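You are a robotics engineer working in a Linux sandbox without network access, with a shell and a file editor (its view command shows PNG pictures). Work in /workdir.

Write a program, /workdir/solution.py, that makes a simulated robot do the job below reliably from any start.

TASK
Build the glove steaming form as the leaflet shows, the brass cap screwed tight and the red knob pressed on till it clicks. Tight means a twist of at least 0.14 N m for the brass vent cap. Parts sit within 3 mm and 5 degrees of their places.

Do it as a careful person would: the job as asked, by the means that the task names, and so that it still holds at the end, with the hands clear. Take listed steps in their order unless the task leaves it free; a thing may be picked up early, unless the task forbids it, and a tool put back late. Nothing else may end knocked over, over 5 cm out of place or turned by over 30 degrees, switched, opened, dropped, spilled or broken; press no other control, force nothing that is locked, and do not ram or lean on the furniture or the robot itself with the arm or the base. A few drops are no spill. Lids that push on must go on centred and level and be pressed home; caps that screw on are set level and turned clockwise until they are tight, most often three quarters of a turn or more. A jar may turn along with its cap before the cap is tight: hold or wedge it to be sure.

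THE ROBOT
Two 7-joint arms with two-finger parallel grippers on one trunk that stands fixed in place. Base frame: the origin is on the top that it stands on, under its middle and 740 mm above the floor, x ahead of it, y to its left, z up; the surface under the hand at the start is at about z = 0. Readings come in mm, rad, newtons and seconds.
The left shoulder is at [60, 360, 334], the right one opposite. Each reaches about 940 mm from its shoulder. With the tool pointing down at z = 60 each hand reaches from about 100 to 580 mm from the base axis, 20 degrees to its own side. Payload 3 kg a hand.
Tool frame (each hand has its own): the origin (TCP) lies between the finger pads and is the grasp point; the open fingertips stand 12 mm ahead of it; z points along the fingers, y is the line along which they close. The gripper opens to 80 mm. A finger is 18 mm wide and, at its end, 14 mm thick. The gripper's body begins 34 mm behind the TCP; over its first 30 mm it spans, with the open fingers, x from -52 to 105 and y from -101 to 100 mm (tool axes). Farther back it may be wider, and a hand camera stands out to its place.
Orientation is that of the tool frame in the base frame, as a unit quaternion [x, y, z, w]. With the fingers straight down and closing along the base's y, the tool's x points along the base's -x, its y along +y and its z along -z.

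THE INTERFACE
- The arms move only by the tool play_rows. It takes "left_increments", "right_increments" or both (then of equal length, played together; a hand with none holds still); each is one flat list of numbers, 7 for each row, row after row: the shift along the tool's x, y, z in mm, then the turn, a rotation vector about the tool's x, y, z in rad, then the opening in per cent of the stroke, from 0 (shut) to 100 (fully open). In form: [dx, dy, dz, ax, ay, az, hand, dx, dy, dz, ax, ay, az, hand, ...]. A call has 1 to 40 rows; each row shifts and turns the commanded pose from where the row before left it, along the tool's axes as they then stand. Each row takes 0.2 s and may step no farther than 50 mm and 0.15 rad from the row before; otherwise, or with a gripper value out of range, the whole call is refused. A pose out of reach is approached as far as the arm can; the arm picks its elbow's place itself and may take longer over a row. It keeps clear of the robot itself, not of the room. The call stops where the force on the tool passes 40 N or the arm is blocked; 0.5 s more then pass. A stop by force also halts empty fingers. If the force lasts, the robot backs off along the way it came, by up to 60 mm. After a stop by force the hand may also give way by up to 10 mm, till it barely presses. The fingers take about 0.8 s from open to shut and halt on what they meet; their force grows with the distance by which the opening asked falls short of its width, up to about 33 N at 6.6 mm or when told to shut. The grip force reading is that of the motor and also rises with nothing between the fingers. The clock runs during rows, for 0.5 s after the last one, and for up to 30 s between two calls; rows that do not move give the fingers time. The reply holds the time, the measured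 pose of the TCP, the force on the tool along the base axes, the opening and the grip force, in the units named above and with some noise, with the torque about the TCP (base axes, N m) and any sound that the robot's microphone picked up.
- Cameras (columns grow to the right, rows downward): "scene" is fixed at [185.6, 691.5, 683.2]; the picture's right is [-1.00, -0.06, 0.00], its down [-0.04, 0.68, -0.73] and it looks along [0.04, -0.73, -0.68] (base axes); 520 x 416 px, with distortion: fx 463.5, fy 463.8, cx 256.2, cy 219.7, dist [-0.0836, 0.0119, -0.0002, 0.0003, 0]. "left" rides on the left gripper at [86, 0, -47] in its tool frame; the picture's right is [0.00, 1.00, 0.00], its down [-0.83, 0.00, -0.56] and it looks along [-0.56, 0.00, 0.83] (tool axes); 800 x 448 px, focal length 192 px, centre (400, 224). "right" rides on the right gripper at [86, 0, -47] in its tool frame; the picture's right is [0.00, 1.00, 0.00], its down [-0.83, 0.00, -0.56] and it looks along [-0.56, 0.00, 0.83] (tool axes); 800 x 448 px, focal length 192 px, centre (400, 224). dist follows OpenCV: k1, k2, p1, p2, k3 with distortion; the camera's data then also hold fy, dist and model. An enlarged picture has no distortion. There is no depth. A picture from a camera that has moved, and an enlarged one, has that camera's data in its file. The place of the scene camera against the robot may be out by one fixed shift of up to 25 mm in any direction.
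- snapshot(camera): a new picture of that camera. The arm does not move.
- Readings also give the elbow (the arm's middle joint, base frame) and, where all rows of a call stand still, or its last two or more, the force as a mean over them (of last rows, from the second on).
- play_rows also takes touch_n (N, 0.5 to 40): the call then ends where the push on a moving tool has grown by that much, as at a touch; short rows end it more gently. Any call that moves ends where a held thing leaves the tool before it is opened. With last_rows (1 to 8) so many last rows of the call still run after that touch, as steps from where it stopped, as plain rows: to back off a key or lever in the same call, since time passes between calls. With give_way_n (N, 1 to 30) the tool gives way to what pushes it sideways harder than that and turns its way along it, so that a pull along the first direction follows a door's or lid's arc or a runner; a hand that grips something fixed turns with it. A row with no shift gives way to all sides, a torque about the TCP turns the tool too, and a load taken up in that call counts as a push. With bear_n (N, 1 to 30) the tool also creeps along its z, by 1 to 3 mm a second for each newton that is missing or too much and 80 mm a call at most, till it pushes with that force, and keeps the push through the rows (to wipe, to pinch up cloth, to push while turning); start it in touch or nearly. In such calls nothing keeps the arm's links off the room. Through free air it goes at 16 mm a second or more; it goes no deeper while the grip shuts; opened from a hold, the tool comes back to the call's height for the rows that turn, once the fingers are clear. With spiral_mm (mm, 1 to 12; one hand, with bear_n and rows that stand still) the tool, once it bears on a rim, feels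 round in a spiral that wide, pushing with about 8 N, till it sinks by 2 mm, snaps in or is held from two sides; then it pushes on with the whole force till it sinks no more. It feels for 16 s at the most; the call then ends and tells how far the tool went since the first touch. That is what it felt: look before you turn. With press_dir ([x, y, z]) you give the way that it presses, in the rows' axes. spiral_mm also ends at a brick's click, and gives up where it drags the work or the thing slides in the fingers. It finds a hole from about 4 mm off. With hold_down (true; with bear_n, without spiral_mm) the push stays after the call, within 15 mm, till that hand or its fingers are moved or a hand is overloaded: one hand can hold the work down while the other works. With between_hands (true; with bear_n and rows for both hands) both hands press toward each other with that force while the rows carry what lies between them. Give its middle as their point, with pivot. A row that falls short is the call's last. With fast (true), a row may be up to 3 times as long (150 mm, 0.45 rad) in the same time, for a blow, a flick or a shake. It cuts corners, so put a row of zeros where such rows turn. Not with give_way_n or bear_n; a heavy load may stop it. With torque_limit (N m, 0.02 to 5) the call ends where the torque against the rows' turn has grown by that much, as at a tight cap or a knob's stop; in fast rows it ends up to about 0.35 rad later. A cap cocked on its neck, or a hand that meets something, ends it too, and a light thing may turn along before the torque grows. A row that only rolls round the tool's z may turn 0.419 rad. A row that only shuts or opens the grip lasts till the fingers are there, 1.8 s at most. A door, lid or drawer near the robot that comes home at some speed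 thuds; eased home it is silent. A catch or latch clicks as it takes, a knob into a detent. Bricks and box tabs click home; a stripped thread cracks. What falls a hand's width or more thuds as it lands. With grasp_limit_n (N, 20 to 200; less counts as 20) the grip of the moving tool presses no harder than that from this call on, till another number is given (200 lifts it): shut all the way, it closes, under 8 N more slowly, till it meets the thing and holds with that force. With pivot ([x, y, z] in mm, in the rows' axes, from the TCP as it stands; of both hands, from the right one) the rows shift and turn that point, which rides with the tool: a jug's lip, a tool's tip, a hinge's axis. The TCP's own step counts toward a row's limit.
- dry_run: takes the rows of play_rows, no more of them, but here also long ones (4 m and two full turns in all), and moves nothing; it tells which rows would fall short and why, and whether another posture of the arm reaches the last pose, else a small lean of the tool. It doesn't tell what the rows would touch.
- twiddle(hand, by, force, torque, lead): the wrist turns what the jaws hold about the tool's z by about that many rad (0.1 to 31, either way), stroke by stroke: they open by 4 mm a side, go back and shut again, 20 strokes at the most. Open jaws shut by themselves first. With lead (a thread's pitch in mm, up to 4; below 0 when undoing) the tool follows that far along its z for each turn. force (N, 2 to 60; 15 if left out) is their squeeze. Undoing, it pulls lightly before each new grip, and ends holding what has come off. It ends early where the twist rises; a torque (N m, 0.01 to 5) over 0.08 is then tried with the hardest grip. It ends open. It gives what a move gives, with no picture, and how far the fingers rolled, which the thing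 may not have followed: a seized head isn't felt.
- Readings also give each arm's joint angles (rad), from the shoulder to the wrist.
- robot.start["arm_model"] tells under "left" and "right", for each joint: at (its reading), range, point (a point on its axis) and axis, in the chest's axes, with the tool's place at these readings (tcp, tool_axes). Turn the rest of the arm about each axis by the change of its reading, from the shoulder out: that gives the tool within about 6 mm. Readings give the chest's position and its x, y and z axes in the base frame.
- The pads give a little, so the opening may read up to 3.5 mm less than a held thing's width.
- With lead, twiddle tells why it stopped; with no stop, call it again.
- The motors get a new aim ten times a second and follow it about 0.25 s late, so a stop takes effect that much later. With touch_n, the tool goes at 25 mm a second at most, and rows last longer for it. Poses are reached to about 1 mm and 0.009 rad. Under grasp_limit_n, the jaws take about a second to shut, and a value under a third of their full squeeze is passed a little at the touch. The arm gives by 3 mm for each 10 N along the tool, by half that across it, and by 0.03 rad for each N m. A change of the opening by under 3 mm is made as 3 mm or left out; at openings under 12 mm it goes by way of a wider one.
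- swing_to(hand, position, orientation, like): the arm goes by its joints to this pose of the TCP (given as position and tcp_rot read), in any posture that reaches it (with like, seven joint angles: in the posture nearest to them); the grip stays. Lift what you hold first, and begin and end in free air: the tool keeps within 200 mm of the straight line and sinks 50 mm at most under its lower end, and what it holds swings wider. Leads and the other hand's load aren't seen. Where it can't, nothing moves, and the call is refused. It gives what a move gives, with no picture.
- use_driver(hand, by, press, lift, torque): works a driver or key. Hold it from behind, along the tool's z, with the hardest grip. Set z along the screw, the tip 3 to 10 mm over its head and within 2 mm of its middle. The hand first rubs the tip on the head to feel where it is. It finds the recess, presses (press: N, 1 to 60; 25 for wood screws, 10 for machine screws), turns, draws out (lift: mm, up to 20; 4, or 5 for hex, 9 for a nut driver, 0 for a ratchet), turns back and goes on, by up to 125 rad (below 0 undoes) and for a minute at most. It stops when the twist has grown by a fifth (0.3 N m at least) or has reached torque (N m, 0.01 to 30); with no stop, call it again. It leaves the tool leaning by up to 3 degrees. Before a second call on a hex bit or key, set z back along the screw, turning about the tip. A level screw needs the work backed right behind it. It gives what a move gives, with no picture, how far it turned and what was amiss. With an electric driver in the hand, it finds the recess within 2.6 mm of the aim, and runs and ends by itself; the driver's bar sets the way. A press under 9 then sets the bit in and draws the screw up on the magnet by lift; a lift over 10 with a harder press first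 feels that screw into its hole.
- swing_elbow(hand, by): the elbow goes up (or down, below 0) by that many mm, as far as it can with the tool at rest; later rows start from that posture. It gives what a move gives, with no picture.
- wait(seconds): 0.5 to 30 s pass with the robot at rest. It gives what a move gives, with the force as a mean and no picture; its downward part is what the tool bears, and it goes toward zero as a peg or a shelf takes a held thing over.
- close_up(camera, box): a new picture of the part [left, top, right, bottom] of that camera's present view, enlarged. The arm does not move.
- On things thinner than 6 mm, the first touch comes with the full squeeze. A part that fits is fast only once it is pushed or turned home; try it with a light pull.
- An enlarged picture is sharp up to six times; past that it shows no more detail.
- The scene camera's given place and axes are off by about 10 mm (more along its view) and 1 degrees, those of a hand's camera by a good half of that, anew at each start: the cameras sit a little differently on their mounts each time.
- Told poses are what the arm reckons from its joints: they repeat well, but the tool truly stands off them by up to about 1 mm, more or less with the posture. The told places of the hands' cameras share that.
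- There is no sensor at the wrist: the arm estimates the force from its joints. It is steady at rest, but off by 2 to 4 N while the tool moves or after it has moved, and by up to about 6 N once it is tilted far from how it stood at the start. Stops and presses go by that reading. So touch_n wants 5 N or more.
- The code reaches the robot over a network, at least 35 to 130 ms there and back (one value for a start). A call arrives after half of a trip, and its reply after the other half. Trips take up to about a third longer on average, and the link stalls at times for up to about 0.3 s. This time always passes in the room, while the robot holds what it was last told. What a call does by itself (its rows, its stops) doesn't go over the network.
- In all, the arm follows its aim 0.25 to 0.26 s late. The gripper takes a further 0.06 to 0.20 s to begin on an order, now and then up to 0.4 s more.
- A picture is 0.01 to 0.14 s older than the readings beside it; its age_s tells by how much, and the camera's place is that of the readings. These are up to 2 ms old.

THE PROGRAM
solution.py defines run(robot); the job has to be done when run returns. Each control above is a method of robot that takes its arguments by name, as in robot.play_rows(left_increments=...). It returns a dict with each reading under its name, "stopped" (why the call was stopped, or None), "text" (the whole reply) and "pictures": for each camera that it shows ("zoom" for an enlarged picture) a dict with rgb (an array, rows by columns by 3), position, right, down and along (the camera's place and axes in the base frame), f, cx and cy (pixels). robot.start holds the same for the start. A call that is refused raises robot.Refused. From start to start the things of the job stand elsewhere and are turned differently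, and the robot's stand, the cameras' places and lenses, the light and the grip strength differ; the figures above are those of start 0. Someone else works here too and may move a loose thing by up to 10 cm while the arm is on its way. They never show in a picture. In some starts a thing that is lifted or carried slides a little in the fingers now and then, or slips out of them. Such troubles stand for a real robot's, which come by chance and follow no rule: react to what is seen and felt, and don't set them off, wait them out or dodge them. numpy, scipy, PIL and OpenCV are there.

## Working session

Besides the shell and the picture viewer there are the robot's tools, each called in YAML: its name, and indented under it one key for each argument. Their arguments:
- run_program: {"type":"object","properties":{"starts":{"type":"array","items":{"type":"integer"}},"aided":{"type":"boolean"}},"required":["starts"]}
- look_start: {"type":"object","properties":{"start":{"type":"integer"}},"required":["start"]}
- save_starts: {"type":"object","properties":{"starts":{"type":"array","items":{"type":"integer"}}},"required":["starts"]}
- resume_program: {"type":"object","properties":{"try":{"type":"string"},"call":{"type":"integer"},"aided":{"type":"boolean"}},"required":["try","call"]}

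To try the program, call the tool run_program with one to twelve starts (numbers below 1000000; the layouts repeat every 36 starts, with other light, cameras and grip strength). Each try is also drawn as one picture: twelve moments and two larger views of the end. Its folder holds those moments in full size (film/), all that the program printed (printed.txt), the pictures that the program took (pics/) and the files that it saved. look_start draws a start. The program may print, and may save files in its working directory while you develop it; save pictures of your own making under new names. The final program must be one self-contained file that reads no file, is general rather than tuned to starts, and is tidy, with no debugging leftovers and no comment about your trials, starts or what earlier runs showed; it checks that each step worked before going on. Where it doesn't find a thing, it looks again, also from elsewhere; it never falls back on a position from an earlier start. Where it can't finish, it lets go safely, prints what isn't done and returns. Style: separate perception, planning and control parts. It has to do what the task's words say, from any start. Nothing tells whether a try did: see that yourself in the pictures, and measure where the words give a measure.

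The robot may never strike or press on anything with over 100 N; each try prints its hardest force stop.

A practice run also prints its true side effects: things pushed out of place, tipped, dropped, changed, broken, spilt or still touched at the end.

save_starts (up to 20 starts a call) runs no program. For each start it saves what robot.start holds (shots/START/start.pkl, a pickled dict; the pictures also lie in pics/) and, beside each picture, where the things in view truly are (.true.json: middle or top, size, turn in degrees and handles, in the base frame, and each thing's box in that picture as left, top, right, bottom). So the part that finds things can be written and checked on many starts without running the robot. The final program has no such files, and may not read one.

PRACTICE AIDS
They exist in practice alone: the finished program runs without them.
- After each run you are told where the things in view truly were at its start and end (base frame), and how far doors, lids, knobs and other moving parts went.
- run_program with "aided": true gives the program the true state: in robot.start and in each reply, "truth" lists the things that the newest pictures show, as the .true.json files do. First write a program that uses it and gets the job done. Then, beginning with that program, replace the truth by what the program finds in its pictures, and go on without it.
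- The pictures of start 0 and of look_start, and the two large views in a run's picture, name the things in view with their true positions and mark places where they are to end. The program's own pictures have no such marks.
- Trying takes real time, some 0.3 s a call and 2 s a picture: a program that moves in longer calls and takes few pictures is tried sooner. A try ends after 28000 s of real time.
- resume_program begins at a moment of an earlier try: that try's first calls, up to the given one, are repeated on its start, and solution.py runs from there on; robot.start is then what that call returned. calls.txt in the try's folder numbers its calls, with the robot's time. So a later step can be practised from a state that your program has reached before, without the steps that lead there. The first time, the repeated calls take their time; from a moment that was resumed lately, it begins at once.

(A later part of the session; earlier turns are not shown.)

```bash
cd /workdir; cat src/j_job.py
```

```text
# =============================================================================
# Control: the job
# =============================================================================

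TIGHT = 0.17                # N m: the twist that the cap has to bear, with a margin
VIEWS = ({"left": ((230, 270), (300, 0)), "right": ((300, -240), (220, -500))},
         {"left": ((330, 140), (200, -90)), "right": ((220, -170), (370, -420))})


class Job:
    """Builds the form step by step, one hand at a time."""

    def __init__(self, robot):
        self.hands = {name: Hand(robot, name) for name in HANDS}
        self.world, self.done, self.surveys, self.lost = World(), 0, 0, True
        self.planner = Planner(self.world, {name: hand.arm for name, hand in self.hands.items()})
        self.active = self.hands[HANDS[0]]

    # ---- getting about

    def other(self, hand):
        return self.hands[HANDS[hand.name == HANDS[0]]]

    def swing(self, hand, joints):
        """Go to a posture by a clear way; False if there is none."""
        if np.abs(hand.joints - joints).max() < 0.02:
            return True
        other = self.other(hand)
        room = Room(hand.arm, self.world.solids() + arm_solids(other.arm, other.joints))
        way = room.route(hand.joints, joints, hand.width, hand.load)
        for stop in way or ():
            hand.swing(stop)
        return way is not None

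    def park(self, hand):
        joints = self.planner.parks[hand.name]
        return np.abs(hand.joints - joints).max() < 0.2 or self.swing(hand, joints)

    def travel(self, hand, joints):
        other = self.other(hand)
        parked = self.park(other) or self.park(hand) and self.park(other)
        self.active, self.planner.favourite = hand, hand.name
        if not (parked and self.swing(hand, joints)):
            raise Trouble(f"there is no clear way for the {hand.name} arm")

    # ---- looking

    def prepare(self):
        """Lift the hands over the leaflet and find their cameras' true places."""
        for hand in self.hands.values():
            hand.order = 100.0
            hand.rise(max(0.0, 400 - hand.tool[2, 3]))
        for hand in self.hands.values():
            for _ in range(4):
                if hand.calibrate():
                    break
                hand.move(hand.tool @ pose(rotation=turn(Z, 0.4 * hand.arm.side)))
            else:
                raise Trouble(f"the {hand.name} camera does not show its fingers")

    def survey(self):
        """Look over the whole table, from other places than the last time."""
        views, places = {}, VIEWS[self.surveys % len(VIEWS)]
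        self.surveys += 1
        for hand in (self.active, self.other(self.active)):
            hand.own_view.frame = hand.own_view.tool @ hand.mount
            views[hand] = [hand.own_view]
            for x, y in places[hand.name]:
                self.travel(hand, self.planner.viewpoint(hand.name, x, y))
                views[hand].append(hand.overview())
        wanted = [kind for kind, _, _ in STEPS[len(self.world.mounted):]]
        for hand in self.hands.values():
            if hand.part:
                wanted.remove(hand.part.kind)
        missing = self.world.update(list(views.values()), wanted)
        if missing:
            raise Lost(f"the {missing[0]} was not found")
        for hand in views:
            hand.mount = hand.own_view.mount
        self.lost = False

    def see(self, hand, thing):
        """Look closely at a thing on the table."""
        if thing is self.world.base:
            return self.see_form(hand, (0, POST_ROW, PALM_FOOT))
        picture = hand.look(carry(thing.frame, thing.shape.edges[:, :3]), 16, hand.jaws)
        twins = TWINS.get(thing.kind, []) if thing.kind in self.world.fallen else []
        found, *flipped = (find_on_table(Thing(thing.kind, thing.frame @ twin, CLOSE_SHAPES[thing.kind]), picture, self.world.solids(thing))
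                           for twin in [np.eye(4)] + twins)
        found = max([found] + [other for other in flipped if other.merit > found.merit + 8], key=lambda each: each.merit)
        if found.share < CLEAR * (1 if thing.upright else 0.8):
            self.world.doubt(thing)
            raise Lost(f"the {thing.kind} is not where it was")
        thing.frame = found.frame

    def see_form(self, hand, seat):
        """Look closely at the form around one place on it, or at all of it if little shows there."""
        world, shape = self.world, self.world.form(self.done)
        unsure = [each for part in world.mounted[self.done:] for rise in (0, 10) for each in placed(pose(rise * Z), part.solids)]
        hiding = hand.holding + unsure + world.solids(world.base, *world.mounted)
        for span in (40, 110):
            picture = hand.look(carry(world.base.frame, seat + grid((-span, span), (-span, span), (0, 30))), 14, hand.jaws)
            found = find_on_table(world.base, picture, hiding, shape)
            if found.share > 0.8 * CLEAR and found.count > 35:
                return world.move(world.base, found.frame)
        if len(visible_edges(shape, world.base.frame, picture, hiding)[0]) > 60:
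            raise Lost("the base is not where it was")

    def see_held(self, hand):
        """Check that the hand still holds its part, and find out how."""
        part = hand.part
        if not hand.has_part:
            raise Lost(f"the {part.kind} is not in the fingers")
        picture = hand.look(carry(hand.held, part.shape.edges[:, :3]), 12)
        found = find_in_hand(part, hand.held, picture, hand.jaws + self.world.solids())
        if found.share > 0.8 * CLEAR:
            hand.grip = hand.grip.at(inverse(found.frame) @ picture.tool)

    def see_seated(self, part, seat):
        """How far a part on the form stands proud of its place; infinite if that does not show from here."""
        hand = self.active
        if np.linalg.norm(hand.tool[:3, 3] - part.middle) > 170:
            return np.inf
        hand.open_to(80)
        self.see_form(hand, seat)
        picture = hand.look(carry(part.frame, part.shape.edges[:, :3]), 16)
        found = find_seated(part, picture, hand.jaws + self.world.solids(part))
        step = found.frame[:3, 3] - part.frame[:3, 3]
        return step[2] if found.share > CLEAR and np.linalg.norm(step[:2]) < 2.5 else np.inf

    # ---- handling a part

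    def let_go(self, hand):
        hand.open_to(min(hand.grip.width + 12, hand.grip.opening))
        hand.part = hand.grip = None

    def grasp(self, plan):
        """Shut the fingers on or behind a thing; False if it stands otherwise than planned for."""
        hand, thing, grip, planned = self.hands[plan.hand], plan.thing, plan.grip, plan.thing.frame
        self.planner.tried.append((hand.name, grip))
        hand.open_to(80)
        self.travel(hand, plan.pick.joints)
        self.see(hand, thing)
        if apart(planned, thing.frame) > 2.5:
            self.planner.tried.pop()
            return False
        tool = thing.frame @ inverse(planned) @ plan.pick.tool
        hand.check_reach(shifted(tool, HOVER * Z), tool)
        hand.open_to(grip.opening)
        hand.move(shifted(tool, (HOVER - 5) * Z))
        if not hand.ease(tool):
            self.world.fallen.add(thing.kind)
            raise Lost(f"something is in the way to the {thing.kind}")
        hand.shut()
        for _ in range(2 * (grip.start is not grip.tool)):
            hand.open_to(grip.width + 6)
            hand.shut()
        if not -4.5 < hand.width - grip.width < 3:
            self.world.fallen.add(thing.kind)
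            raise Lost(f"the {thing.kind} did not come between the fingers")
        hand.grip = grip.at(grip.tool @ inverse(tool) @ hand.tool)
        return True

    def lift(self, hand, part):
        self.world.loose.remove(part)
        hand.part, hand.tries = part, 0
        hand.clicked = self.other(hand).clicked = False
        hand.rise(HOVER, pace=15.0)

    def slide(self, hand, thing, way):
        """Drag, tip or shove a thing along its way; the next survey tells where it came to rest."""
        start, self.lost = hand.tool, True
        self.world.fallen.add(thing.kind)
        tools = thing.frame @ way @ hand.grip.tool
        if thing.kind == "palm" and hand.grip.width:        # its wedge does not stay in the jaws for long
            free = hand.sweep(*tools)
        else:
            free = hand.try_move(*tools, pace=2.0, spin=0.03, touch_n=38 if thing is self.world.base else 15)
        self.world.move(thing, hand.held)
        if hand.grip.width == 0:
            hand.move(shifted(hand.tool, 5 * unit(start[:3, 3] - hand.tool[:3, 3])), pace=3.0)
        self.let_go(hand)
        hand.rise(HOVER)
        if not free:
            raise Lost(f"the {thing.kind} did not go the whole way")

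    def lower(self, hand, frame, travel):
        """Lower the held part toward a pose till it touches; returns how far above that it stopped."""
        grip, above = hand.grip, shifted(frame, (travel + 4) * Z)
        hand.move(shifted(above @ grip.tool, 22 * Z))
        free = hand.ease(above @ grip.tool, 4.0)
        self.see_held(hand)
        if not free or apart(grip.tool, hand.grip.tool) > 3:
            hand.rise(20)
            raise Trouble(f"the {hand.part.kind} slid in the fingers")
        tool = frame @ hand.grip.tool
        hand.settle(shifted(tool, (travel + 3) * Z))
        if not hand.touches(shifted(tool, (travel - 4) * Z), 8, 1.0) and travel:
            hand.touches(shifted(tool, -4 * Z), 8, 2.0)
        if not hand.has_part:
            raise Lost(f"the {hand.part.kind} left the fingers")
        return hand.held[2, 3] - frame[2, 3]

    def set_aside(self, hand, goal=None):
        """Put the held part down on the table."""
        self.see_held(hand)
        part = hand.part
        station = self.planner.put_down(hand.name, part, hand.grip, hand.joints, goal)
        if station.cost == np.inf:
            raise Trouble(f"there is no place to put the {part.kind} down")
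        self.travel(hand, station.joints)
        self.see_held(hand)
        self.lower(hand, station.part, 0.0)
        part.frame = station.rest
        self.let_go(hand)
        self.world.loose.append(part)
        hand.rise(station.rise + 15)

    def mount(self, hand, seat, travel):
        """Bring the held part onto its post or into its socket; put it down if this grip will not do."""
        self.see_held(hand)
        part, grip, base = hand.part, hand.grip, self.world.base.frame
        station = place_station(self.planner.room(hand.name), part, grip, self.planner.goal(seat, travel), hand.joints)
        hand.tries += 1
        if station.cost == np.inf or hand.tries > 4:
            return self.set_aside(hand)
        self.travel(hand, station.joints)
        self.see_held(hand)
        self.see_form(hand, seat)
        if max(apart(grip.tool, hand.grip.tool), apart(base, self.world.base.frame)) > 3:
            return
        frame = self.world.base.frame @ inverse(base) @ station.part
        hand.check_reach(frame @ hand.grip.tool)
        proud = self.lower(hand, frame, travel)
        if proud > travel - 2.5:
            hand.bear(10, spiral_mm=3)
            proud = hand.held[2, 3] - frame[2, 3]
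        if not hand.has_part or not -3.3 < proud < travel - 2.5:
            self.world.fallen.add(part.kind)
            raise Trouble(f"the {part.kind} did not go on")
        if proud > 1.5 and part.kind not in DISCS:
            hand.touches(shifted(frame @ hand.grip.tool, -8 * Z), 22, 2.0)
        self.let_go(hand)
        part.frame = self.world.base.frame @ pose(seat)
        self.world.mounted.append(part)
        hand.move(shifted(frame @ grip.tool, station.rise * Z))

    # ---- making a part fast

    def hover(self, part, seat, find):
        """Bring a hand over a part on the form, to the station that find gives for its room."""
        choices = [(find(self.planner.room(name, part), part, hand.joints), hand) for name, hand in self.hands.items()]
        station, hand = min(choices, key=lambda choice: choice[0].cost + (choice[1] is not self.active))
        if station.cost == np.inf:
            raise Trouble(f"no hand can get at the {part.kind} on the form")
        before = self.world.base.frame
        hand.open_to(80)
        self.travel(hand, station.joints)
        self.see_form(hand, seat)
        if apart(before, self.world.base.frame) > 3:
            raise Trouble("the base has moved")
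        station.tool = self.world.base.frame @ inverse(before) @ station.tool
        hand.check_reach(shifted(station.tool, 25 * Z), station.tool)
        return hand, station

    def screw(self, cap, seat):
        """Turn the cap clockwise, stroke by stroke, till it bears the twist."""
        hand, station = self.hover(cap, seat, screw_station)
        hand.open_to(40)
        hand.move(shifted(station.tool, 25 * Z), shifted(station.tool, 3 * Z), pace=5.0, touch_n=10)
        for turned in np.arange(0, 11 * np.pi, station.stroke):
            start = shifted(station.tool, max(0.0, 3 - 0.2 * turned) * Z)
            hand.move(start)
            if hand.twiddle(station.stroke) and turned < 8.5 * np.pi:
                continue
            hand.move(start)
            if self.bears_twist(hand):
                hand.rise(station.rise)
                return
        raise Trouble("the cap does not get tight")

    def bears_twist(self, hand):
        """Twist the cap with the hardest grip; what the wrist is rid of as the jaws open is the twist that it bore."""
        hand.shut()
        if abs(hand.width - DISCS["cap"] + 1) > 3:
            raise Trouble("the cap is not in the fingers")
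        hand.move(hand.tool @ pose(rotation=turn(Z, 0.15)), spin=0.03)
        hand.wait()
        twist = hand.twist
        hand.open_to(40)
        return twist - hand.twist >= TIGHT

    def press(self, part, seat, forces=()):
        """Feel for a part with the fingertips and press on it with each force, till it clicks; returns how far it stands proud."""
        hand, station = self.hover(part, seat, press_station)
        hand.open_to(station.opening)
        hand.move(shifted(station.tool, 20 * Z))
        if not hand.touches(shifted(station.tool, -5 * Z), 7, 1.5):
            self.world.mounted.remove(part)
            self.world.fallen.add(part.kind)
            raise Lost(f"the {part.kind} is not on the form")
        for force in forces:
            if not self.clicked:
                hand.rise(2)
                hand.touches(shifted(station.tool, -14 * Z), force, 0.7)
        proud = hand.tool[2, 3] - station.tool[2, 3]
        hand.try_move(shifted(station.tool, (station.rise + 10) * Z))
        return proud

    @property
    def clicked(self):
        """Whether a click was heard since the last part was taken up."""
        return any(hand.clicked for hand in self.hands.values())

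    def fasten(self, part, seat):
        """Screw or press a part home as it needs, and check by sight, touch or sound that it is."""
        if part.kind == "knob":
            home = self.press(part, seat, (31, 37)) < (3 if self.clicked else 1)
        elif part.kind == "cap":
            if self.see_seated(part, seat) == np.inf:
                self.press(part, seat)
            self.screw(part, seat)
            home = self.see_seated(part, seat) < 2 or self.press(part, seat) < 2
        else:
            home = self.see_seated(part, seat) < 2 or self.press(part, seat, [31]) < 2
        if not home:
            raise Trouble(f"the {part.kind} is not home")

    # ---- the steps

    def fetch(self, part, seat, travel):
        """Take up a part, or first move it or something else so that it can be taken."""
        plan = self.planner.plan(part, seat, travel)
        if not plan.hand:
            raise Lost(f"no hand can get at the {part.kind}")
        if not self.grasp(plan):
            return
        if plan.goal.way is not None:
            self.slide(self.active, plan.thing, plan.goal.way)
        else:
            self.lift(self.active, plan.thing)
            if plan.goal.final:
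                return
            self.set_aside(self.active, plan.goal)
        self.planner.tried.pop()

    def advance(self):
        """Do the next piece of the present step."""
        kind, seat, travel = STEPS[self.done]
        world, hand = self.world, next((hand for hand in self.hands.values() if hand.part), None)
        part = next((thing for thing in world.loose if thing.kind == kind), None)
        if self.lost:
            self.survey()
        elif len(world.mounted) > self.done:
            self.fasten(world.mounted[-1], seat)
            self.done += 1
            self.planner.tried.clear()
        elif hand and hand.part.kind == kind:
            self.mount(hand, seat, travel)
        elif hand:
            self.set_aside(hand)
        elif part:
            self.fetch(part, seat, travel)
        else:
            world.fallen.add(kind)
            raise Lost(f"no {kind} was found")

    def back_off(self):
        """After a trouble: note what has left the fingers, and take the active hand straight up, out of the work."""
        for hand in self.hands.values():
            if hand.part and not hand.has_part:
                self.world.fallen.add(hand.part.kind)
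                self.let_go(hand)
                self.lost = True
        hand = self.active
        if not hand.part and hand.width > 5 and hand.order == 0:
            hand.open_to(hand.width + 10)
        for _ in range(8):
            if self.planner.room(hand.name).swing_gap(hand.joints[None], hand.width, hand.load)[0] > 15 and hand.tool[2, 3] > 70:
                break
            hand.try_move(shifted(hand.tool, 25 * Z), pace=10.0)

    def build(self):
        self.prepare()
        for step in range(len(STEPS)):
            troubles = 0
            for _ in range(60):
                try:
                    self.advance()
                except Trouble as trouble:
                    troubles += 1
                    if troubles > 20:
                        raise
                    print(f"Trying again: {trouble}.")
                    self.lost = self.lost or isinstance(trouble, Lost) or troubles % 3 == 0
                    self.back_off()
                if self.done > step:
                    break
            else:
                raise Trouble(f"the {STEPS[step][0]} does not get to its place")

    def finish(self):
        """Put down whatever is still held, and take the hands out of the way."""
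        for hand in (self.active, self.other(self.active)):
            try:
                if hand.part:
                    self.set_aside(hand)
                self.park(hand)
            except Trouble as trouble:
                print(f"The {hand.name} hand is not clear: {trouble}.")


def run(robot):
    job = Job(robot)
    try:
        job.build()
        print("The form is built.")
    except (Trouble, robot.Refused) as trouble:
        print(f"Stopped: {trouble}. Not done: {', '.join(kind for kind, _, _ in STEPS[job.done:])}.")
        job.back_off()
    job.finish()
```

```bash
cd /workdir; cat src/h_grasps.py
```

```text
# =============================================================================
# Planning: grips, and where to take and to set a part
# =============================================================================

PAD_MIDDLE = 3.0            # how far the middle of the pads lies ahead of the TCP
FINGERTIP = 12.0            # how far the fingertips stand ahead of the TCP
HOVER = 60.0                # the height above a grip from which the hand goes straight down
SPINS = np.radians(np.arange(0, 360, 15))
TILTS = (0, 15, -15, 30, -30, 45, -45, 60, -60)
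SHARES = np.linspace(0, 1, 7)           # the points at which a slide is checked
STROKES = np.radians((80, 55, 35))      # how far the wrist may turn the cap at a time
TURNS_NEEDED = {"upright": 0, "slanted": 1, "lying": 1, "lying back": 1, "on end": 1, "on end back": 1,
                "upside down": 2, "flat": 2, "flat back": 2, "leaning": 3}          # till a part stands upright
LEEWAY = 42.0, np.radians(24)           # how far the base or the rack may be shifted and turned to make room
STANDOFF = 4.0              # how far behind a thing the fingertips come down to shove it


class Grip:
    """A way to hold a part: the tool's pose in the part's frame, the width held, and how awkward it is.

    The fingers come down at the start pose. Where that differs, they slide or turn the part as they shut."""

    def __init__(self, tool, width, opening, cost=0.0, start=None):
        self.tool, self.width, self.opening, self.cost = tool, width, min(opening, 80.0), cost
        self.start = tool if start is None else start

    def at(self, tool):
        return Grip(tool, self.width, self.opening)


def grip_at(point, width, tilt, spin=0, cost=0.0, play=18.0, roll=0, aside=0.0, skew=0):
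    """The grip with the pads' middle at a point of the part. Angles are in degrees; a tilt above zero has the camera on top."""
    tilt, spin, roll, skew = np.radians((tilt, spin, roll, skew))
    pads = pose(point, turn(Z, spin) @ turn(Y, tilt) @ DOWN @ turn(Z, roll))
    tool, start = pads @ pose(-PAD_MIDDLE * Z), None
    if aside or skew:
        start = pose(point, turn(X, skew)) @ pose(np.negative(point)) @ tool @ pose(aside * Y)
        play += width / np.cos(skew) - width + 18 * abs(np.tan(skew)) + 2 * abs(aside)
    return Grip(tool, width, width + play, cost + (abs(tilt) * 4 / np.pi + 0.6) * (tilt != 0) + 0.2 * (tilt < 0), start)


def over_table(size, tilt):
    """How far from the axis of a lying round part the pads' middle must be for their corners to clear the table."""
    corner = 9 * (abs(np.sin(np.radians(tilt))) + abs(np.cos(np.radians(tilt))))
    return np.sign(tilt) * max(0.0, corner + 3 - size / 2)


def digit_grips(size, length, rest):
    if rest == "upright":
        grips = [grip_at((0, 0, length - depth), size, tilt, cost=cost) for depth, cost in ((26, 0), (17, 0.4))
                 for tilt in TILTS + (52, -52, 75, 90)]
        return grips + [grip_at((over_table(size, tilt), 0, length - 24), size, tilt, cost=2) for tilt in (37, 45, 60, 75, -52, -60)]
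    steep = (60, 75, 90, 110, 125, -60, -75, -90, -110, -125)
    ways = [(depth, tilt, {"cost": cost, "play": play}) for depth, cost, play in ((24, 0, 18), (17, 0.8, 10), (42, 1.5, 10))
            for tilt in (37, 45, -52) + steep]
    ways += [(depth, tilt, {"cost": 3, "play": 7, "aside": aside}) for depth in (24, 40, 15) for aside in (-20, 20) for tilt in steep]
    ways += [(depth, tilt, {"cost": 2 + skew / 15, "play": 7, "skew": side * skew})
             for depth, skew in ((18, 22), (29, 22), (29, 35), (30, 45)) for side in (-1, 1) for tilt in steep]
    grips = [grip_at((over_table(size, tilt), 0, length - depth), size, tilt, **options) for depth, tilt, options in ways]
    return grips + [grip_at((over_table(size, tilt), 0, length / 2), length, tilt, cost=5, roll=90) for tilt in (90, -90) if length < 72]


def disc_grips(size, height, rest):
    low = height / 2 + 3.5
    if rest == "lying":
        return [grip_at((over_table(size, tilt), 0, low + 1), size, tilt) for tilt in (45, 55, 62, 70, 80, 90, -45, -55, -75, -90)]
    if rest == "upside down":
        return [grip_at((0, 0, height - rise), size, side * tilt, cost=cost) for rise, cost in ((15, 0), (18, 2))
                for tilt in (127, 135, 143, 150, 158, 180)[:6 - cost] for side in (1, -1)]
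    grips = [grip_at((0, 0, low + rise), size, tilt, cost=rise / 3) for rise in (0, 2.5, 5, 7)
             for tilt in TILTS + (37, -37, 53) if rise < 3 or abs(tilt) > 20]
    return grips + [grip_at((0, 0, low + rise), size, tilt, cost=2 + rise / 3, play=8, aside=side * (36 - size / 2))
                    for rise, tilts in ((1, (0, 15)), (4, (30, 45, 50, -22, -30)), (6.5, (50, 55, -30))) for tilt in tilts for side in (-1, 1)]


def cuff_grips(rest):
    if rest == "upright":
        grips = [grip_at((x, 0, 40.5), 32, tilt, spin, cost) for x, cost in ((0, 0), (-12, 2), (12, 2))
                 for tilt in TILTS for spin in (0, 180)]
        return grips + [grip_at((0, 0, 40.5), 64, tilt, spin, 2.5) for tilt in TILTS for spin in (90, 270)]
    if rest == "upside down":
        return [grip_at((0, 0, 12), 66, side * tilt, spin) for tilt in (125, 135, 145, 160, 180) for side in (1, -1) for spin in (90, 270)]
    ways = [(0, 65, 90)] if "lying" in rest else [(-14, 33, 0), (14, 33, 0)]
    grips = [grip_at((x, 0, z), width, tilt, spin + half) for x, width, spin in ways for half in (0, 180)
             for z, tilts in ((36, (45, 60, 67, 74)), (29, (82, -50, -60, -75, -90))) for tilt in tilts]
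    return grips + [grip_at((0, 0, 22.5), 45, 90, spin, 4, roll=roll) for spin in range(0, 360, 18) for roll in (90, -90) if "lying" in rest]


def palm_grips(rest):
    if rest in ("upright", "slanted"):
        return [grip_at((x, 0, z), 24, tilt, spin, cost) for x, z, cost in ((-4, 66, 0), (-22, 66, 1), (16, 66, 1), (-4, 75, 1))
                for tilt in TILTS for spin in (0, 180)]
    if rest in ("lying", "upside down"):
        height, tilts = (62, (37, 45, 60, 90)) if rest == "lying" else (24, (125, 135, 145))
        return [grip_at((-24, 0, height), 24, side * tilt, spin) for tilt in tilts for side in (1, -1) for spin in (0, 180)]
    # Lying flat it is too wide for the jaws: they pinch the wedge under the thumb's socket, which does for tipping it up.
    face = pose((-61, 0, 33.6), turn(Y, np.radians(20)) @ turn(X, -np.pi / 2 if rest == "flat" else np.pi / 2))
    return [Grip(face @ grip_at((0, 0, 0), 20, 0, spin).tool, 20, 28) for spin in (0, 180)]


def grips_for(kind, rest):
    if kind in DIGITS:
        return digit_grips(*DIGITS[kind], rest)
    if kind in DISCS:
        return disc_grips(DISCS[kind], SHAPES[kind].height, rest)
    return cuff_grips(rest) if kind == "cuff" else palm_grips(rest)


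GRIPS = {(kind, rest): grips_for(kind, rest) for kind in RESTS for rest in RESTS[kind]}
GRIPS.update({(kind, "leaning"): [grip for rest in RESTS[kind] if "flat" not in rest for grip in GRIPS[kind, rest]] for kind in RESTS})
GRIPS["rack", "upright"] = [grip_at((x, 0, 16), 50, tilt, spin, abs(x) / 100) for x in (-105, -45, 0, 45, 105)
                            for tilt in (0, 30, -30, 45, -45, 55, 65) for spin in (0, 180)]


def spun(thing, frame):
    """The poses that a part may have at a place: a round one may be turned at will."""
    return frame @ pose(rotation=turn(Z, SPINS)) if thing.round else frame[None]


def tipped(thing, frames, grip):
    """Poses that lean a little off these, toward or away from the hand; let go in one, a part rights itself."""
    frames = np.concatenate([frames @ grip.tool @ pose(rotation=turn(Y, angle)) @ inverse(grip.tool) for angle in (-0.2, 0.2)])
    return shifted(frames, np.outer([-Thing(thing.kind, frame).gap([]) for frame in frames], Z))


class Station:
    """Where a hand works: the tool's pose, the part's pose, and the posture from which it comes down by the rise."""

    def __init__(self, cost=np.inf, tool=None, part=None, rise=0.0, joints=None):
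        self.cost, self.tool, self.part, self.rise, self.joints = cost, tool, part, rise, joints
        self.stroke = self.opening = 0.0            # for turning, and for pressing
        self.rest = part                            # the part's pose once it is let go


def best_station(room, thing, frames, grip, rise, sight, near=None, path=()):
    """The best of a part's poses at which the hand can come down by the rise, shut or open, and go up again.

    sight gives a height above the station, and a point that the camera should see from there;
    path gives further poses for the tool to pass, in its own frame at the station."""
    tools = frames @ grip.start
    cost = np.where(tools[:, 2, 2] < 0.1, 0.0, np.inf)
    own = placed(frames[0], thing.shape.solids)
    onward = [tools @ step for step in path]
    lifts = [shifted(tools, height * Z) for height in np.linspace(0, rise, int(rise / 18) + 2)]
    for index, each in enumerate(lifts + onward):
        able = np.isfinite(cost)
        jaws = np.minimum(room.jaw_gap(each[able], grip.opening), room.jaw_gap(each[able], grip.width) + 1)
        body = room.body_gap(each[able], own if index < len(lifts) else ())
        cost[able] = np.maximum(cost[able], 1.5 * crowding(jaws - 0.7, 5) + 3 * crowding(body - 1.5, 10))
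        if np.isinf(cost).all():
            return Station()
    if grip.start is not grip.tool:
        load = load_spheres(thing.shape, inverse(grip.tool))
        cost += crowding(gap(room.solids[1:] + ARM_FEET, carry(tools, load[:, :3]), load[:, 3]) + 1, 5)
    able = np.flatnonzero(np.isfinite(cost))
    if not len(able):
        return Station()
    cost[able] += room.blindness(carry(tools[able], MOUNT[:3, 3]) + sight[0] * Z, sight[1]) + room.doubt(tools[able])
    moves = [each[able] for each in [lifts[len(lifts) // 2], tools] + onward[2::3]]
    strain, joints = room.reach(lifts[-1][able], moves, near)
    best = np.argmin(cost[able] + strain)
    return Station(cost[able][best] + strain[best], tools[able][best], frames[able][best], rise, joints[best])


def pick_station(room, thing, grip, path=()):
    return best_station(room, thing, spun(thing, thing.frame), grip, HOVER, (HOVER, thing.middle), path=path)


def place_station(room, thing, grip, goal, near=None):
    held = Grip(grip.tool, grip.width, min(grip.width + 12, grip.opening))
    sight = (goal.travel + 4, goal.frame[:3, 3] + (goal.travel + 6) * Z)
    frames = spun(thing, goal.frame)
    station = best_station(room, thing, frames, held, goal.travel + 35, sight, near)
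    if station.cost > 3 and not goal.final and thing.kind in TWINS and not thing.upright:
        leaning = best_station(room, thing, tipped(thing, frames, grip), held, 35, sight, near)
        leaning.cost += 1.5
        station = min(station, leaning, key=lambda each: each.cost)
    station.rest = goal.frame
    return station


def screw_station(room, cap, near):
    """From where to turn the cap, and by how much at a time."""
    stations = []
    for stroke in STROKES:
        path = pose(rotation=turn(Z, np.linspace(0, stroke, 10)[1:]))
        station = best_station(room, cap, spun(cap, cap.frame), Grip(pose(15.5 * Z, DOWN), 28, 40), 45, (45, cap.middle), near, path)
        station.cost, station.stroke = station.cost + 2 / stroke, stroke
        stations.append(station)
    return min(stations, key=lambda station: station.cost)


def press_station(room, thing, near):
    """From where to press on the top of a part with the fingertips."""
    opening = 18.0 * (thing.kind == "cuff")         # astride the posts
    grip = Grip(pose((thing.shape.height + FINGERTIP) * Z, DOWN), opening, opening)
    station = best_station(room, thing, thing.frame @ pose(rotation=turn(Z, SPINS)), grip, 45, (45, thing.middle), near)
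    station.opening = opening
    return station


def turned(thing, axis, angle):
    """A thing's pose after a turn about its middle."""
    return pose(thing.middle, turn(axis, angle)) @ pose(-thing.middle) @ thing.frame


def tipping(palm, swivel):
    """The poses through which a flat palm rolls over its far edge till it settles on that side, swivelling by an angle."""
    down, shares = -np.sign(palm.frame[2, 1]), np.linspace(0, 1, 10)
    edge = palm.frame @ pose((39, 10.8 * down, 58))
    rolled = pose(edge[:3, 3], turn(Z, swivel * shares) @ edge[:3, :3] @ turn(Z, down * shares * np.radians(84)))
    return rolled @ inverse(edge) @ palm.frame


def come_down(thing):
    """The pose in which a part comes to rest on the table, once it is off whatever held it up."""
    frame = thing.frame
    if (thing.kind, thing.rest) == ("palm", "leaning"):
        normal = frame[:3, 1] * np.sign(frame[2, 1])
        frame = turned(thing, unit(np.cross(normal, Z)), angle_between(normal, Z))
    return shifted(frame, -Thing(thing.kind, frame).gap([]) * Z)


def free_way(room, shape, frames):
    """How far from everything a thing ends that slides through these poses; None if it runs into something."""
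    points = carry(frames, shape.edges[:, :3]) + 2 * Z
    gaps = (distance(room.solids[1:] + ARM_FEET, points, 2 * FAR) - shape.edges[:, 6]).min(1)
    return gaps[-1] if gaps.min() > min(gaps[0] - 1.5, 6) else None


def shoves(thing):
    """Pushes that slide a thing: the point pushed at, the push, and the poses through which that should take it."""
    middle = np.r_[thing.middle[:2], max(0.0, thing.gap([])) + 8]
    ways = grid(SPINS[::2], [0], (45, 90)) if thing.kind in RESTS else grid(heading(thing.frame) + SPINS[::6], (0, -66, 66, -85, 85), (40, 52))
    for way, aside, length in ways:
        axes = pose(middle, turn(Z, way))
        path = carry(axes, grid(np.arange(-130, 1), [aside], [0]))
        gaps = distance(thing.solids, path)
        touch, push = path[np.argmax(gaps < max(gaps.min(), 0) + 1)], length * axes[:3, 0]
        end = pose(touch + push, turn(Z, -aside * length / (aside ** 2 + 110 ** 2))) @ pose(-touch) @ thing.frame
        for last in [come_down(Thing(thing.kind, end))] + [end] * int(middle[2] > 12) if gaps.min() < 0 or not aside else ():
            yield touch, push, np.vstack([between(thing.frame, end, SHARES[:-1]), last[None]])


def shove_station(room, thing, touch, push):
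    """From where the shut fingertips can push a thing at a point; the more upright the hand, the better."""
    jaws, best, fingers = jaw_spheres(0), Station(), Thing(thing.kind, thing.frame, Shape([], [thing.shape.edges]))
    for tilt in (0, 15, -15, 30, -30, 38, -38, 45, -45, 52, -52, 57):
        tools = pose(touch, turn(Z, SPINS) @ turn(Y, np.radians(tilt)) @ DOWN) @ pose(-8 * Z)
        tips, body = ((carry(tools[0], spheres[:, :3])[:, 2] - spheres[:, 3]).min() for spheres in (jaws, BODY_SPHERES))
        tools = shifted(tools, max(touch[2] - 4 - tips, 3 - body) * Z)
        for _ in range(60):
            close = gap(thing.solids, carry(tools, jaws[:, :3]), jaws[:, 3]) < STANDOFF
            tools[close] = shifted(tools[close], -unit(push))
        tools = tools[gap(thing.solids, carry(tools, BODY_SPHERES[:, :3]), BODY_SPHERES[:, 3]) > (8 if thing.kind in RESTS else 18)]
        if len(tools) and abs(tilt) / 15 < best.cost:
            path = [inverse(tools) @ shifted(tools, share * (push + STANDOFF * unit(push))) for share in SHARES[1:]]
            station = best_station(room, fingers, tools, Grip(pose(), 0, 0), HOVER, (HOVER, touch), path=path)
            station.cost += abs(tilt) / 15
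            best = min(best, station, key=lambda each: each.cost)
    return best


def resting_places(room, thing, rest, spots, count=3):
    """Poses for a part that is to rest in a certain way, at the most open spots of the table."""
    room_at = np.minimum(*(distance(room.solids[1:] + ARM_FEET, spots + z * Z, 150.0) + z / 2 for z in (0, 50)))
    merit = room_at - 0.08 * np.linalg.norm(spots - (320, 0, 15), axis=1)
    angles = [0.0] if thing.round and rest == "upright" else SPINS[::3]
    frames = []
    for _ in range(count):
        spot = spots[merit.argmax()]
        merit[np.linalg.norm(spots - spot, axis=1) < 110] = -np.inf
        frames += [pose((*spot[:2], 0), turn(Z, angle)) @ RESTS[thing.kind][rest] for angle in angles]
    return frames


def useful_rests(thing):
    """The ways of resting from which a part can be brought to the form, the best first."""
    if thing.kind in DIGITS:
        return ["lying", "upright"]
    return ["upright"] if thing.upright else [rest for rest in ("upright", "lying", "lying back") if rest in RESTS[thing.kind]]


class Goal:
    """Where a thing is to go, how deep it sinks in there, and whether that is on the form.

    For a thing that gets there without being lifted, way holds the poses that it passes, in its own frame."""

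    def __init__(self, frame, travel=0.0, final=False, way=None):
        self.frame, self.travel, self.final, self.way = frame, travel, final, way


class Transfer:
    """One hand's plan to take a thing and set it at a goal."""

    def __init__(self, cost=np.inf, thing=None, hand=None, grip=None, pick=None, goal=None):
        self.cost, self.thing, self.hand, self.grip, self.pick, self.goal = cost, thing, hand, grip, pick, goal


class Carrier:
    """Finds how the hands can move one thing through the given rooms."""

    def __init__(self, rooms, thing, spots, handicap):
        self.rooms, self.thing, self.spots, self._picks = rooms, thing, spots, {}
        self.choices = sorted(((grip.cost + handicap(hand, grip), hand, grip) for hand in rooms
                               for grip in GRIPS.get((thing.kind, thing.rest), ())), key=lambda choice: choice[0])

    def pick(self, hand, grip):
        if (hand, grip) not in self._picks:
            self._picks[hand, grip] = pick_station(self.rooms[hand], self.thing, grip)
        return self._picks[hand, grip]

    def direct(self, goal, limit=np.inf):
        """The cheapest transfer by either hand that costs less than the limit."""
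        best = Transfer()
        for cost, hand, grip in () if "flat" in self.thing.rest else self.choices:
            if cost + 0.3 < limit and cost + self.pick(hand, grip).cost < limit:
                pick = self.pick(hand, grip)
                cost += pick.cost + place_station(self.rooms[hand], self.thing, grip, goal, pick.joints).cost
                if cost < limit:
                    best, limit = Transfer(cost, self.thing, hand, grip, pick, goal), cost
        return best

    def endings(self, goal, rest):
        """The hands and grips that can set the part at a goal once it rests in a certain way, the cheapest first."""
        choices = [(grip.cost + place_station(room, self.thing, grip, goal).cost, hand, grip)
                   for hand, room in self.rooms.items() for grip in GRIPS[self.thing.kind, rest] if grip.start is grip.tool]
        return sorted((choice for choice in choices if choice[0] < np.inf), key=lambda choice: choice[0])[:24]

    def cheapest_pick(self, choices, thing):
        best = np.inf
        for cost, hand, grip in choices:
            if cost + 0.3 < best:
                best = min(best, cost + pick_station(self.rooms[hand], thing, grip).cost)
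        return best

    def hardship(self, goal):
        """How awkward it is at best to take the part, plus how awkward to set it."""
        if "flat" in self.thing.rest:
            return self.tip_up().cost
        taking = self.cheapest_pick(self.choices, self.thing)
        return taking if taking == np.inf else taking + (self.endings(goal, useful_rests(self.thing)[0]) + [(np.inf,)])[0][0]

    def places(self, rest):
        return resting_places(self.rooms[HANDS[0]], self.thing, rest, self.spots)

    def cheapest(self, frames, limit=np.inf):
        best = Transfer(limit)
        for frame in frames:
            best = min(best, self.direct(Goal(frame), best.cost), key=lambda plan: plan.cost)
        return best

    def aside(self):
        """A transfer to any free spot."""
        return self.cheapest(self.places(useful_rests(self.thing)[0])[::1 if self.thing.kind in DISCS else 3], 14.0)

    def onward(self):
        """A transfer after which a fallen part is nearer to upright, or at least lies in the open."""
        now = self.thing.rest
        for rest in sorted(RESTS[self.thing.kind], key=TURNS_NEEDED.get):
            frames = self.places(rest)
            cramped = min(np.linalg.norm(carry(frame, self.thing.shape.middle) - self.thing.middle) for frame in frames) > 30
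            plan = self.cheapest(frames) if TURNS_NEEDED[rest] < TURNS_NEEDED[now] or rest == now and cramped else Transfer()
            if plan.hand:
                return plan
        return Transfer()

    def toward(self, goal):
        """The transfer to a goal; or where that is awkward, to a free spot from which it is easier."""
        if "flat" in self.thing.rest:
            return self.tip_up()
        best = self.direct(goal)
        total = best.cost
        for rest in useful_rests(self.thing) if total > 8 and any(each.cost < np.inf for each in self._picks.values()) else ():
            endings = self.endings(goal, rest)
            onward = [(self.cheapest_pick(endings, Thing(self.thing.kind, frame)) + 3, frame) for frame in self.places(rest)]
            for second, frame in sorted(onward, key=lambda pair: pair[0]):
                first = self.direct(Goal(frame), 2 * (total - second - 0.3)) if second < total else Transfer()
                if first.hand:
                    best, total = first, first.cost / 2 + second
        return best

    def lead(self, frames):
        """The cheapest way to grip the thing and take it through these poses without lifting it."""
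        best, goal = Transfer(), Goal(frames[-1], way=inverse(self.thing.frame) @ frames[1:])
        for cost, hand, grip in self.choices:
            if cost + self.pick(hand, grip).cost < best.cost:
                pick = pick_station(self.rooms[hand], self.thing, grip, inverse(grip.tool) @ goal.way @ grip.tool)
                best = min(best, Transfer(cost + pick.cost, self.thing, hand, grip, pick, goal), key=lambda plan: plan.cost)
        return best

    def tip_up(self):
        """The transfer that stands a flat palm on its side, where there is room for that."""
        best = Transfer()
        for swivel in (0, 0.5, -0.5, 1, -1):
            frames = tipping(self.thing, swivel)
            if best.cost > 3 + 2 * abs(swivel) and free_way(self.rooms[HANDS[0]], self.thing.shape, frames) is not None:
                plan = self.lead(frames)
                plan.cost += 2 * abs(swivel)
                best = min(best, plan, key=lambda each: each.cost)
        return best

    def shove(self, touch, push):
        """The cheapest way to push the thing at a point."""
        stations = {hand: shove_station(room, self.thing, touch, push) for hand, room in self.rooms.items()}
        hand, station = min(stations.items(), key=lambda pair: pair[1].cost)
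        if station.cost == np.inf:
            return Transfer()
        home, end = inverse(self.thing.frame), shifted(self.thing.frame, push + STANDOFF * unit(push))
        return Transfer(station.cost, self.thing, hand, Grip(home @ station.tool, 0, 0), station, Goal(end, way=[home @ end]))

    def slides(self):
        """The poses of each slide that the thing might make, with the call that plans it.

        The rack is dragged and all else is shoved; a flat palm may also be turned where it lies."""
        thing, ends, pushes = self.thing, [], []
        if thing.kind == "rack":
            ends = [shifted(thing.frame, LEEWAY[0] * turn(Z, way) @ X) @ pose(rotation=turn(Z, LEEWAY[1] * spin))
                    for way in SPINS[::3] for spin in (0, -1, 1)]
        else:
            pushes = [(frames, partial(self.shove, touch, push)) for touch, push, frames in shoves(thing)]
        if "flat" in thing.rest:
            ends = [turned(thing, Z, angle) for angle in (1, -1, 2, -2)]
        return [(frames, partial(self.lead, frames)) for frames in (between(thing.frame, end, SHARES) for end in ends)] + pushes


class Planner:
    """Decides what to move next, so that a part gets to its place."""

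    def __init__(self, world, arms):
        self.world, self.arms = world, arms
        self.parks = {hand: Room(arm, []).reach(pose([(200, arm.side * 700, 420)], turn(Z, arm.side * 1.1) @ DOWN))[1][0]
                      for hand, arm in arms.items()}
        self.parked = {hand: arm_solids(arms[other], self.parks[other]) for hand, other in (HANDS, HANDS[::-1])}
        self.favourite, self.homes = HANDS[0], {}
        self.tried = []             # each hand and grip that did not get the present part to its place

    def room(self, hand, *without):
        """A hand's free space once the other one is out of the way."""
        return Room(self.arms[hand], self.world.solids(*without) + self.parked[hand])

    def handicap(self, hand, grip):
        return 0.7 * (hand != self.favourite) + sum(0.5 + 3 * (way is grip) for name, way in self.tried if name == hand)

    def carrier(self, thing, *gone):
        return Carrier({hand: self.room(hand, thing, *gone) for hand in HANDS}, thing, self.world.spots, self.handicap)

    def goal(self, seat, travel):
        return Goal(self.world.base.frame @ pose(seat), travel, True)

    def viewpoint(self, hand, x, y):
        """The posture with a hand's camera high over a place, looking at the table's middle strip."""
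        pitch = np.arcsin(-MOUNT[0, 2]) - np.arctan2(370 - x, 470)
        tools = pose((x, y, 470), turn(Z, np.radians([0, -15, 15])) @ turn(Y, pitch) @ DOWN) @ pose(-MOUNT[:3, 3])
        costs, joints = self.room(hand).reach(tools)
        return joints[np.argmin(costs + (0, 1, 1))]

    def put_down(self, hand, part, grip, near, goal=None):
        """The station at which a held part can be set on the table: at a goal, or else anywhere."""
        room, rests = self.room(hand), useful_rests(part) + ["lying"] * (not part.upright)
        goals = [goal] * bool(goal) + [Goal(frame) for rest in rests for frame in resting_places(room, part, rest, self.world.spots)]
        best = Station()
        for goal in goals:
            if best.cost > 6:
                best = min(best, place_station(room, part, grip, goal, near), key=lambda station: station.cost)
        return best

    def plan(self, part, seat, travel):
        """The next transfer: of the part itself, or else of something that stands in its way."""
        def hardship(*gone):
            return self.carrier(part, *gone).hardship(self.goal(seat, travel))

        plan = self.carrier(part).toward(self.goal(seat, travel))
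        if plan.cost < 10:
            return plan
        bound = hardship() - 1.5
        for blockers in self.blockers(part):
            cost = hardship(*blockers) + 1.5 * len(blockers) if bound > 6 else np.inf
            other = self.carrier(blockers[0]).aside() if cost < bound else Transfer()
            if other.hand:
                plan, bound = other, cost
        racks = [thing for thing in self.world.loose if thing.kind == "rack"]
        for thing in [part] * (not part.upright or part.kind not in DIGITS) + racks + [self.world.base]:
            if bound > 12 and (thing not in racks or hardship(thing, *self.world.riders(thing)) < bound - 4):
                slide = self.make_room(thing, hardship)
                if slide.cost < bound:
                    plan, bound = slide, slide.cost
        return plan if plan.hand else self.carrier(part).onward()

    def blockers(self, part):
        """Groups of parts that may be in the way to a part, each in the order in which to clear it."""
        near = sorted((thing for thing in self.world.loose if thing.kind in RESTS and thing is not part),
                      key=lambda thing: np.linalg.norm(thing.middle - part.middle))
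        return [[near[index] for index in group] for group in ([0], [1], [2], [0, 1], [0, 2], [0, 1, 2], [0, 1, 2, 3])
                if group[-1] < len(near)]

    def may_go(self, thing, frame):
        """Whether a part would stay well on the table, and the base or the rack near where it first stood."""
        if thing.kind in RESTS:
            before, after = (np.linalg.norm(self.world.spots - carry(each, thing.shape.middle), axis=1).min() for each in (thing.frame, frame))
            return after < max(before, 100)
        step = difference(self.homes.setdefault(thing.kind, thing.frame), frame)
        return np.linalg.norm(step[:3]) < 1.1 * LEEWAY[0] and abs(step[5]) < 1.1 * LEEWAY[1]

    def make_room(self, thing, hardship):
        """A short slide of the part itself, the rack or the base, after which the part is easier to handle."""
        riders, home, best = self.world.riders(thing), thing.frame, Transfer()
        carrier = self.carrier(thing, *riders)
        carrier.thing = Thing(thing.kind, home, self.world.laden(thing, riders))
        slides = [(free_way(carrier.rooms[HANDS[0]], thing.shape, frames), frames[-1], planning)
                  for frames, planning in carrier.slides() if self.may_go(thing, frames[-1])]
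        for clearance, frame, planning in sorted((slide for slide in slides if slide[0] is not None), key=lambda slide: -slide[0]):
            slide = planning() if best.cost > 9 else Transfer()
            if slide.hand:
                self.world.move(thing, frame)
                cost = min(hardship(), np.inf if thing.upright else 50 - clearance / 4)       # in the open, a way may turn up
                if cost > 12 and thing.kind == "rack":
                    cost = min(cost, hardship(*riders) + 1.5 * len(riders))
                slide.thing, slide.cost = thing, 3 + slide.cost / 2 + cost
                self.world.move(thing, home)
                best = min(best, slide, key=lambda plan: plan.cost)
        return best
```

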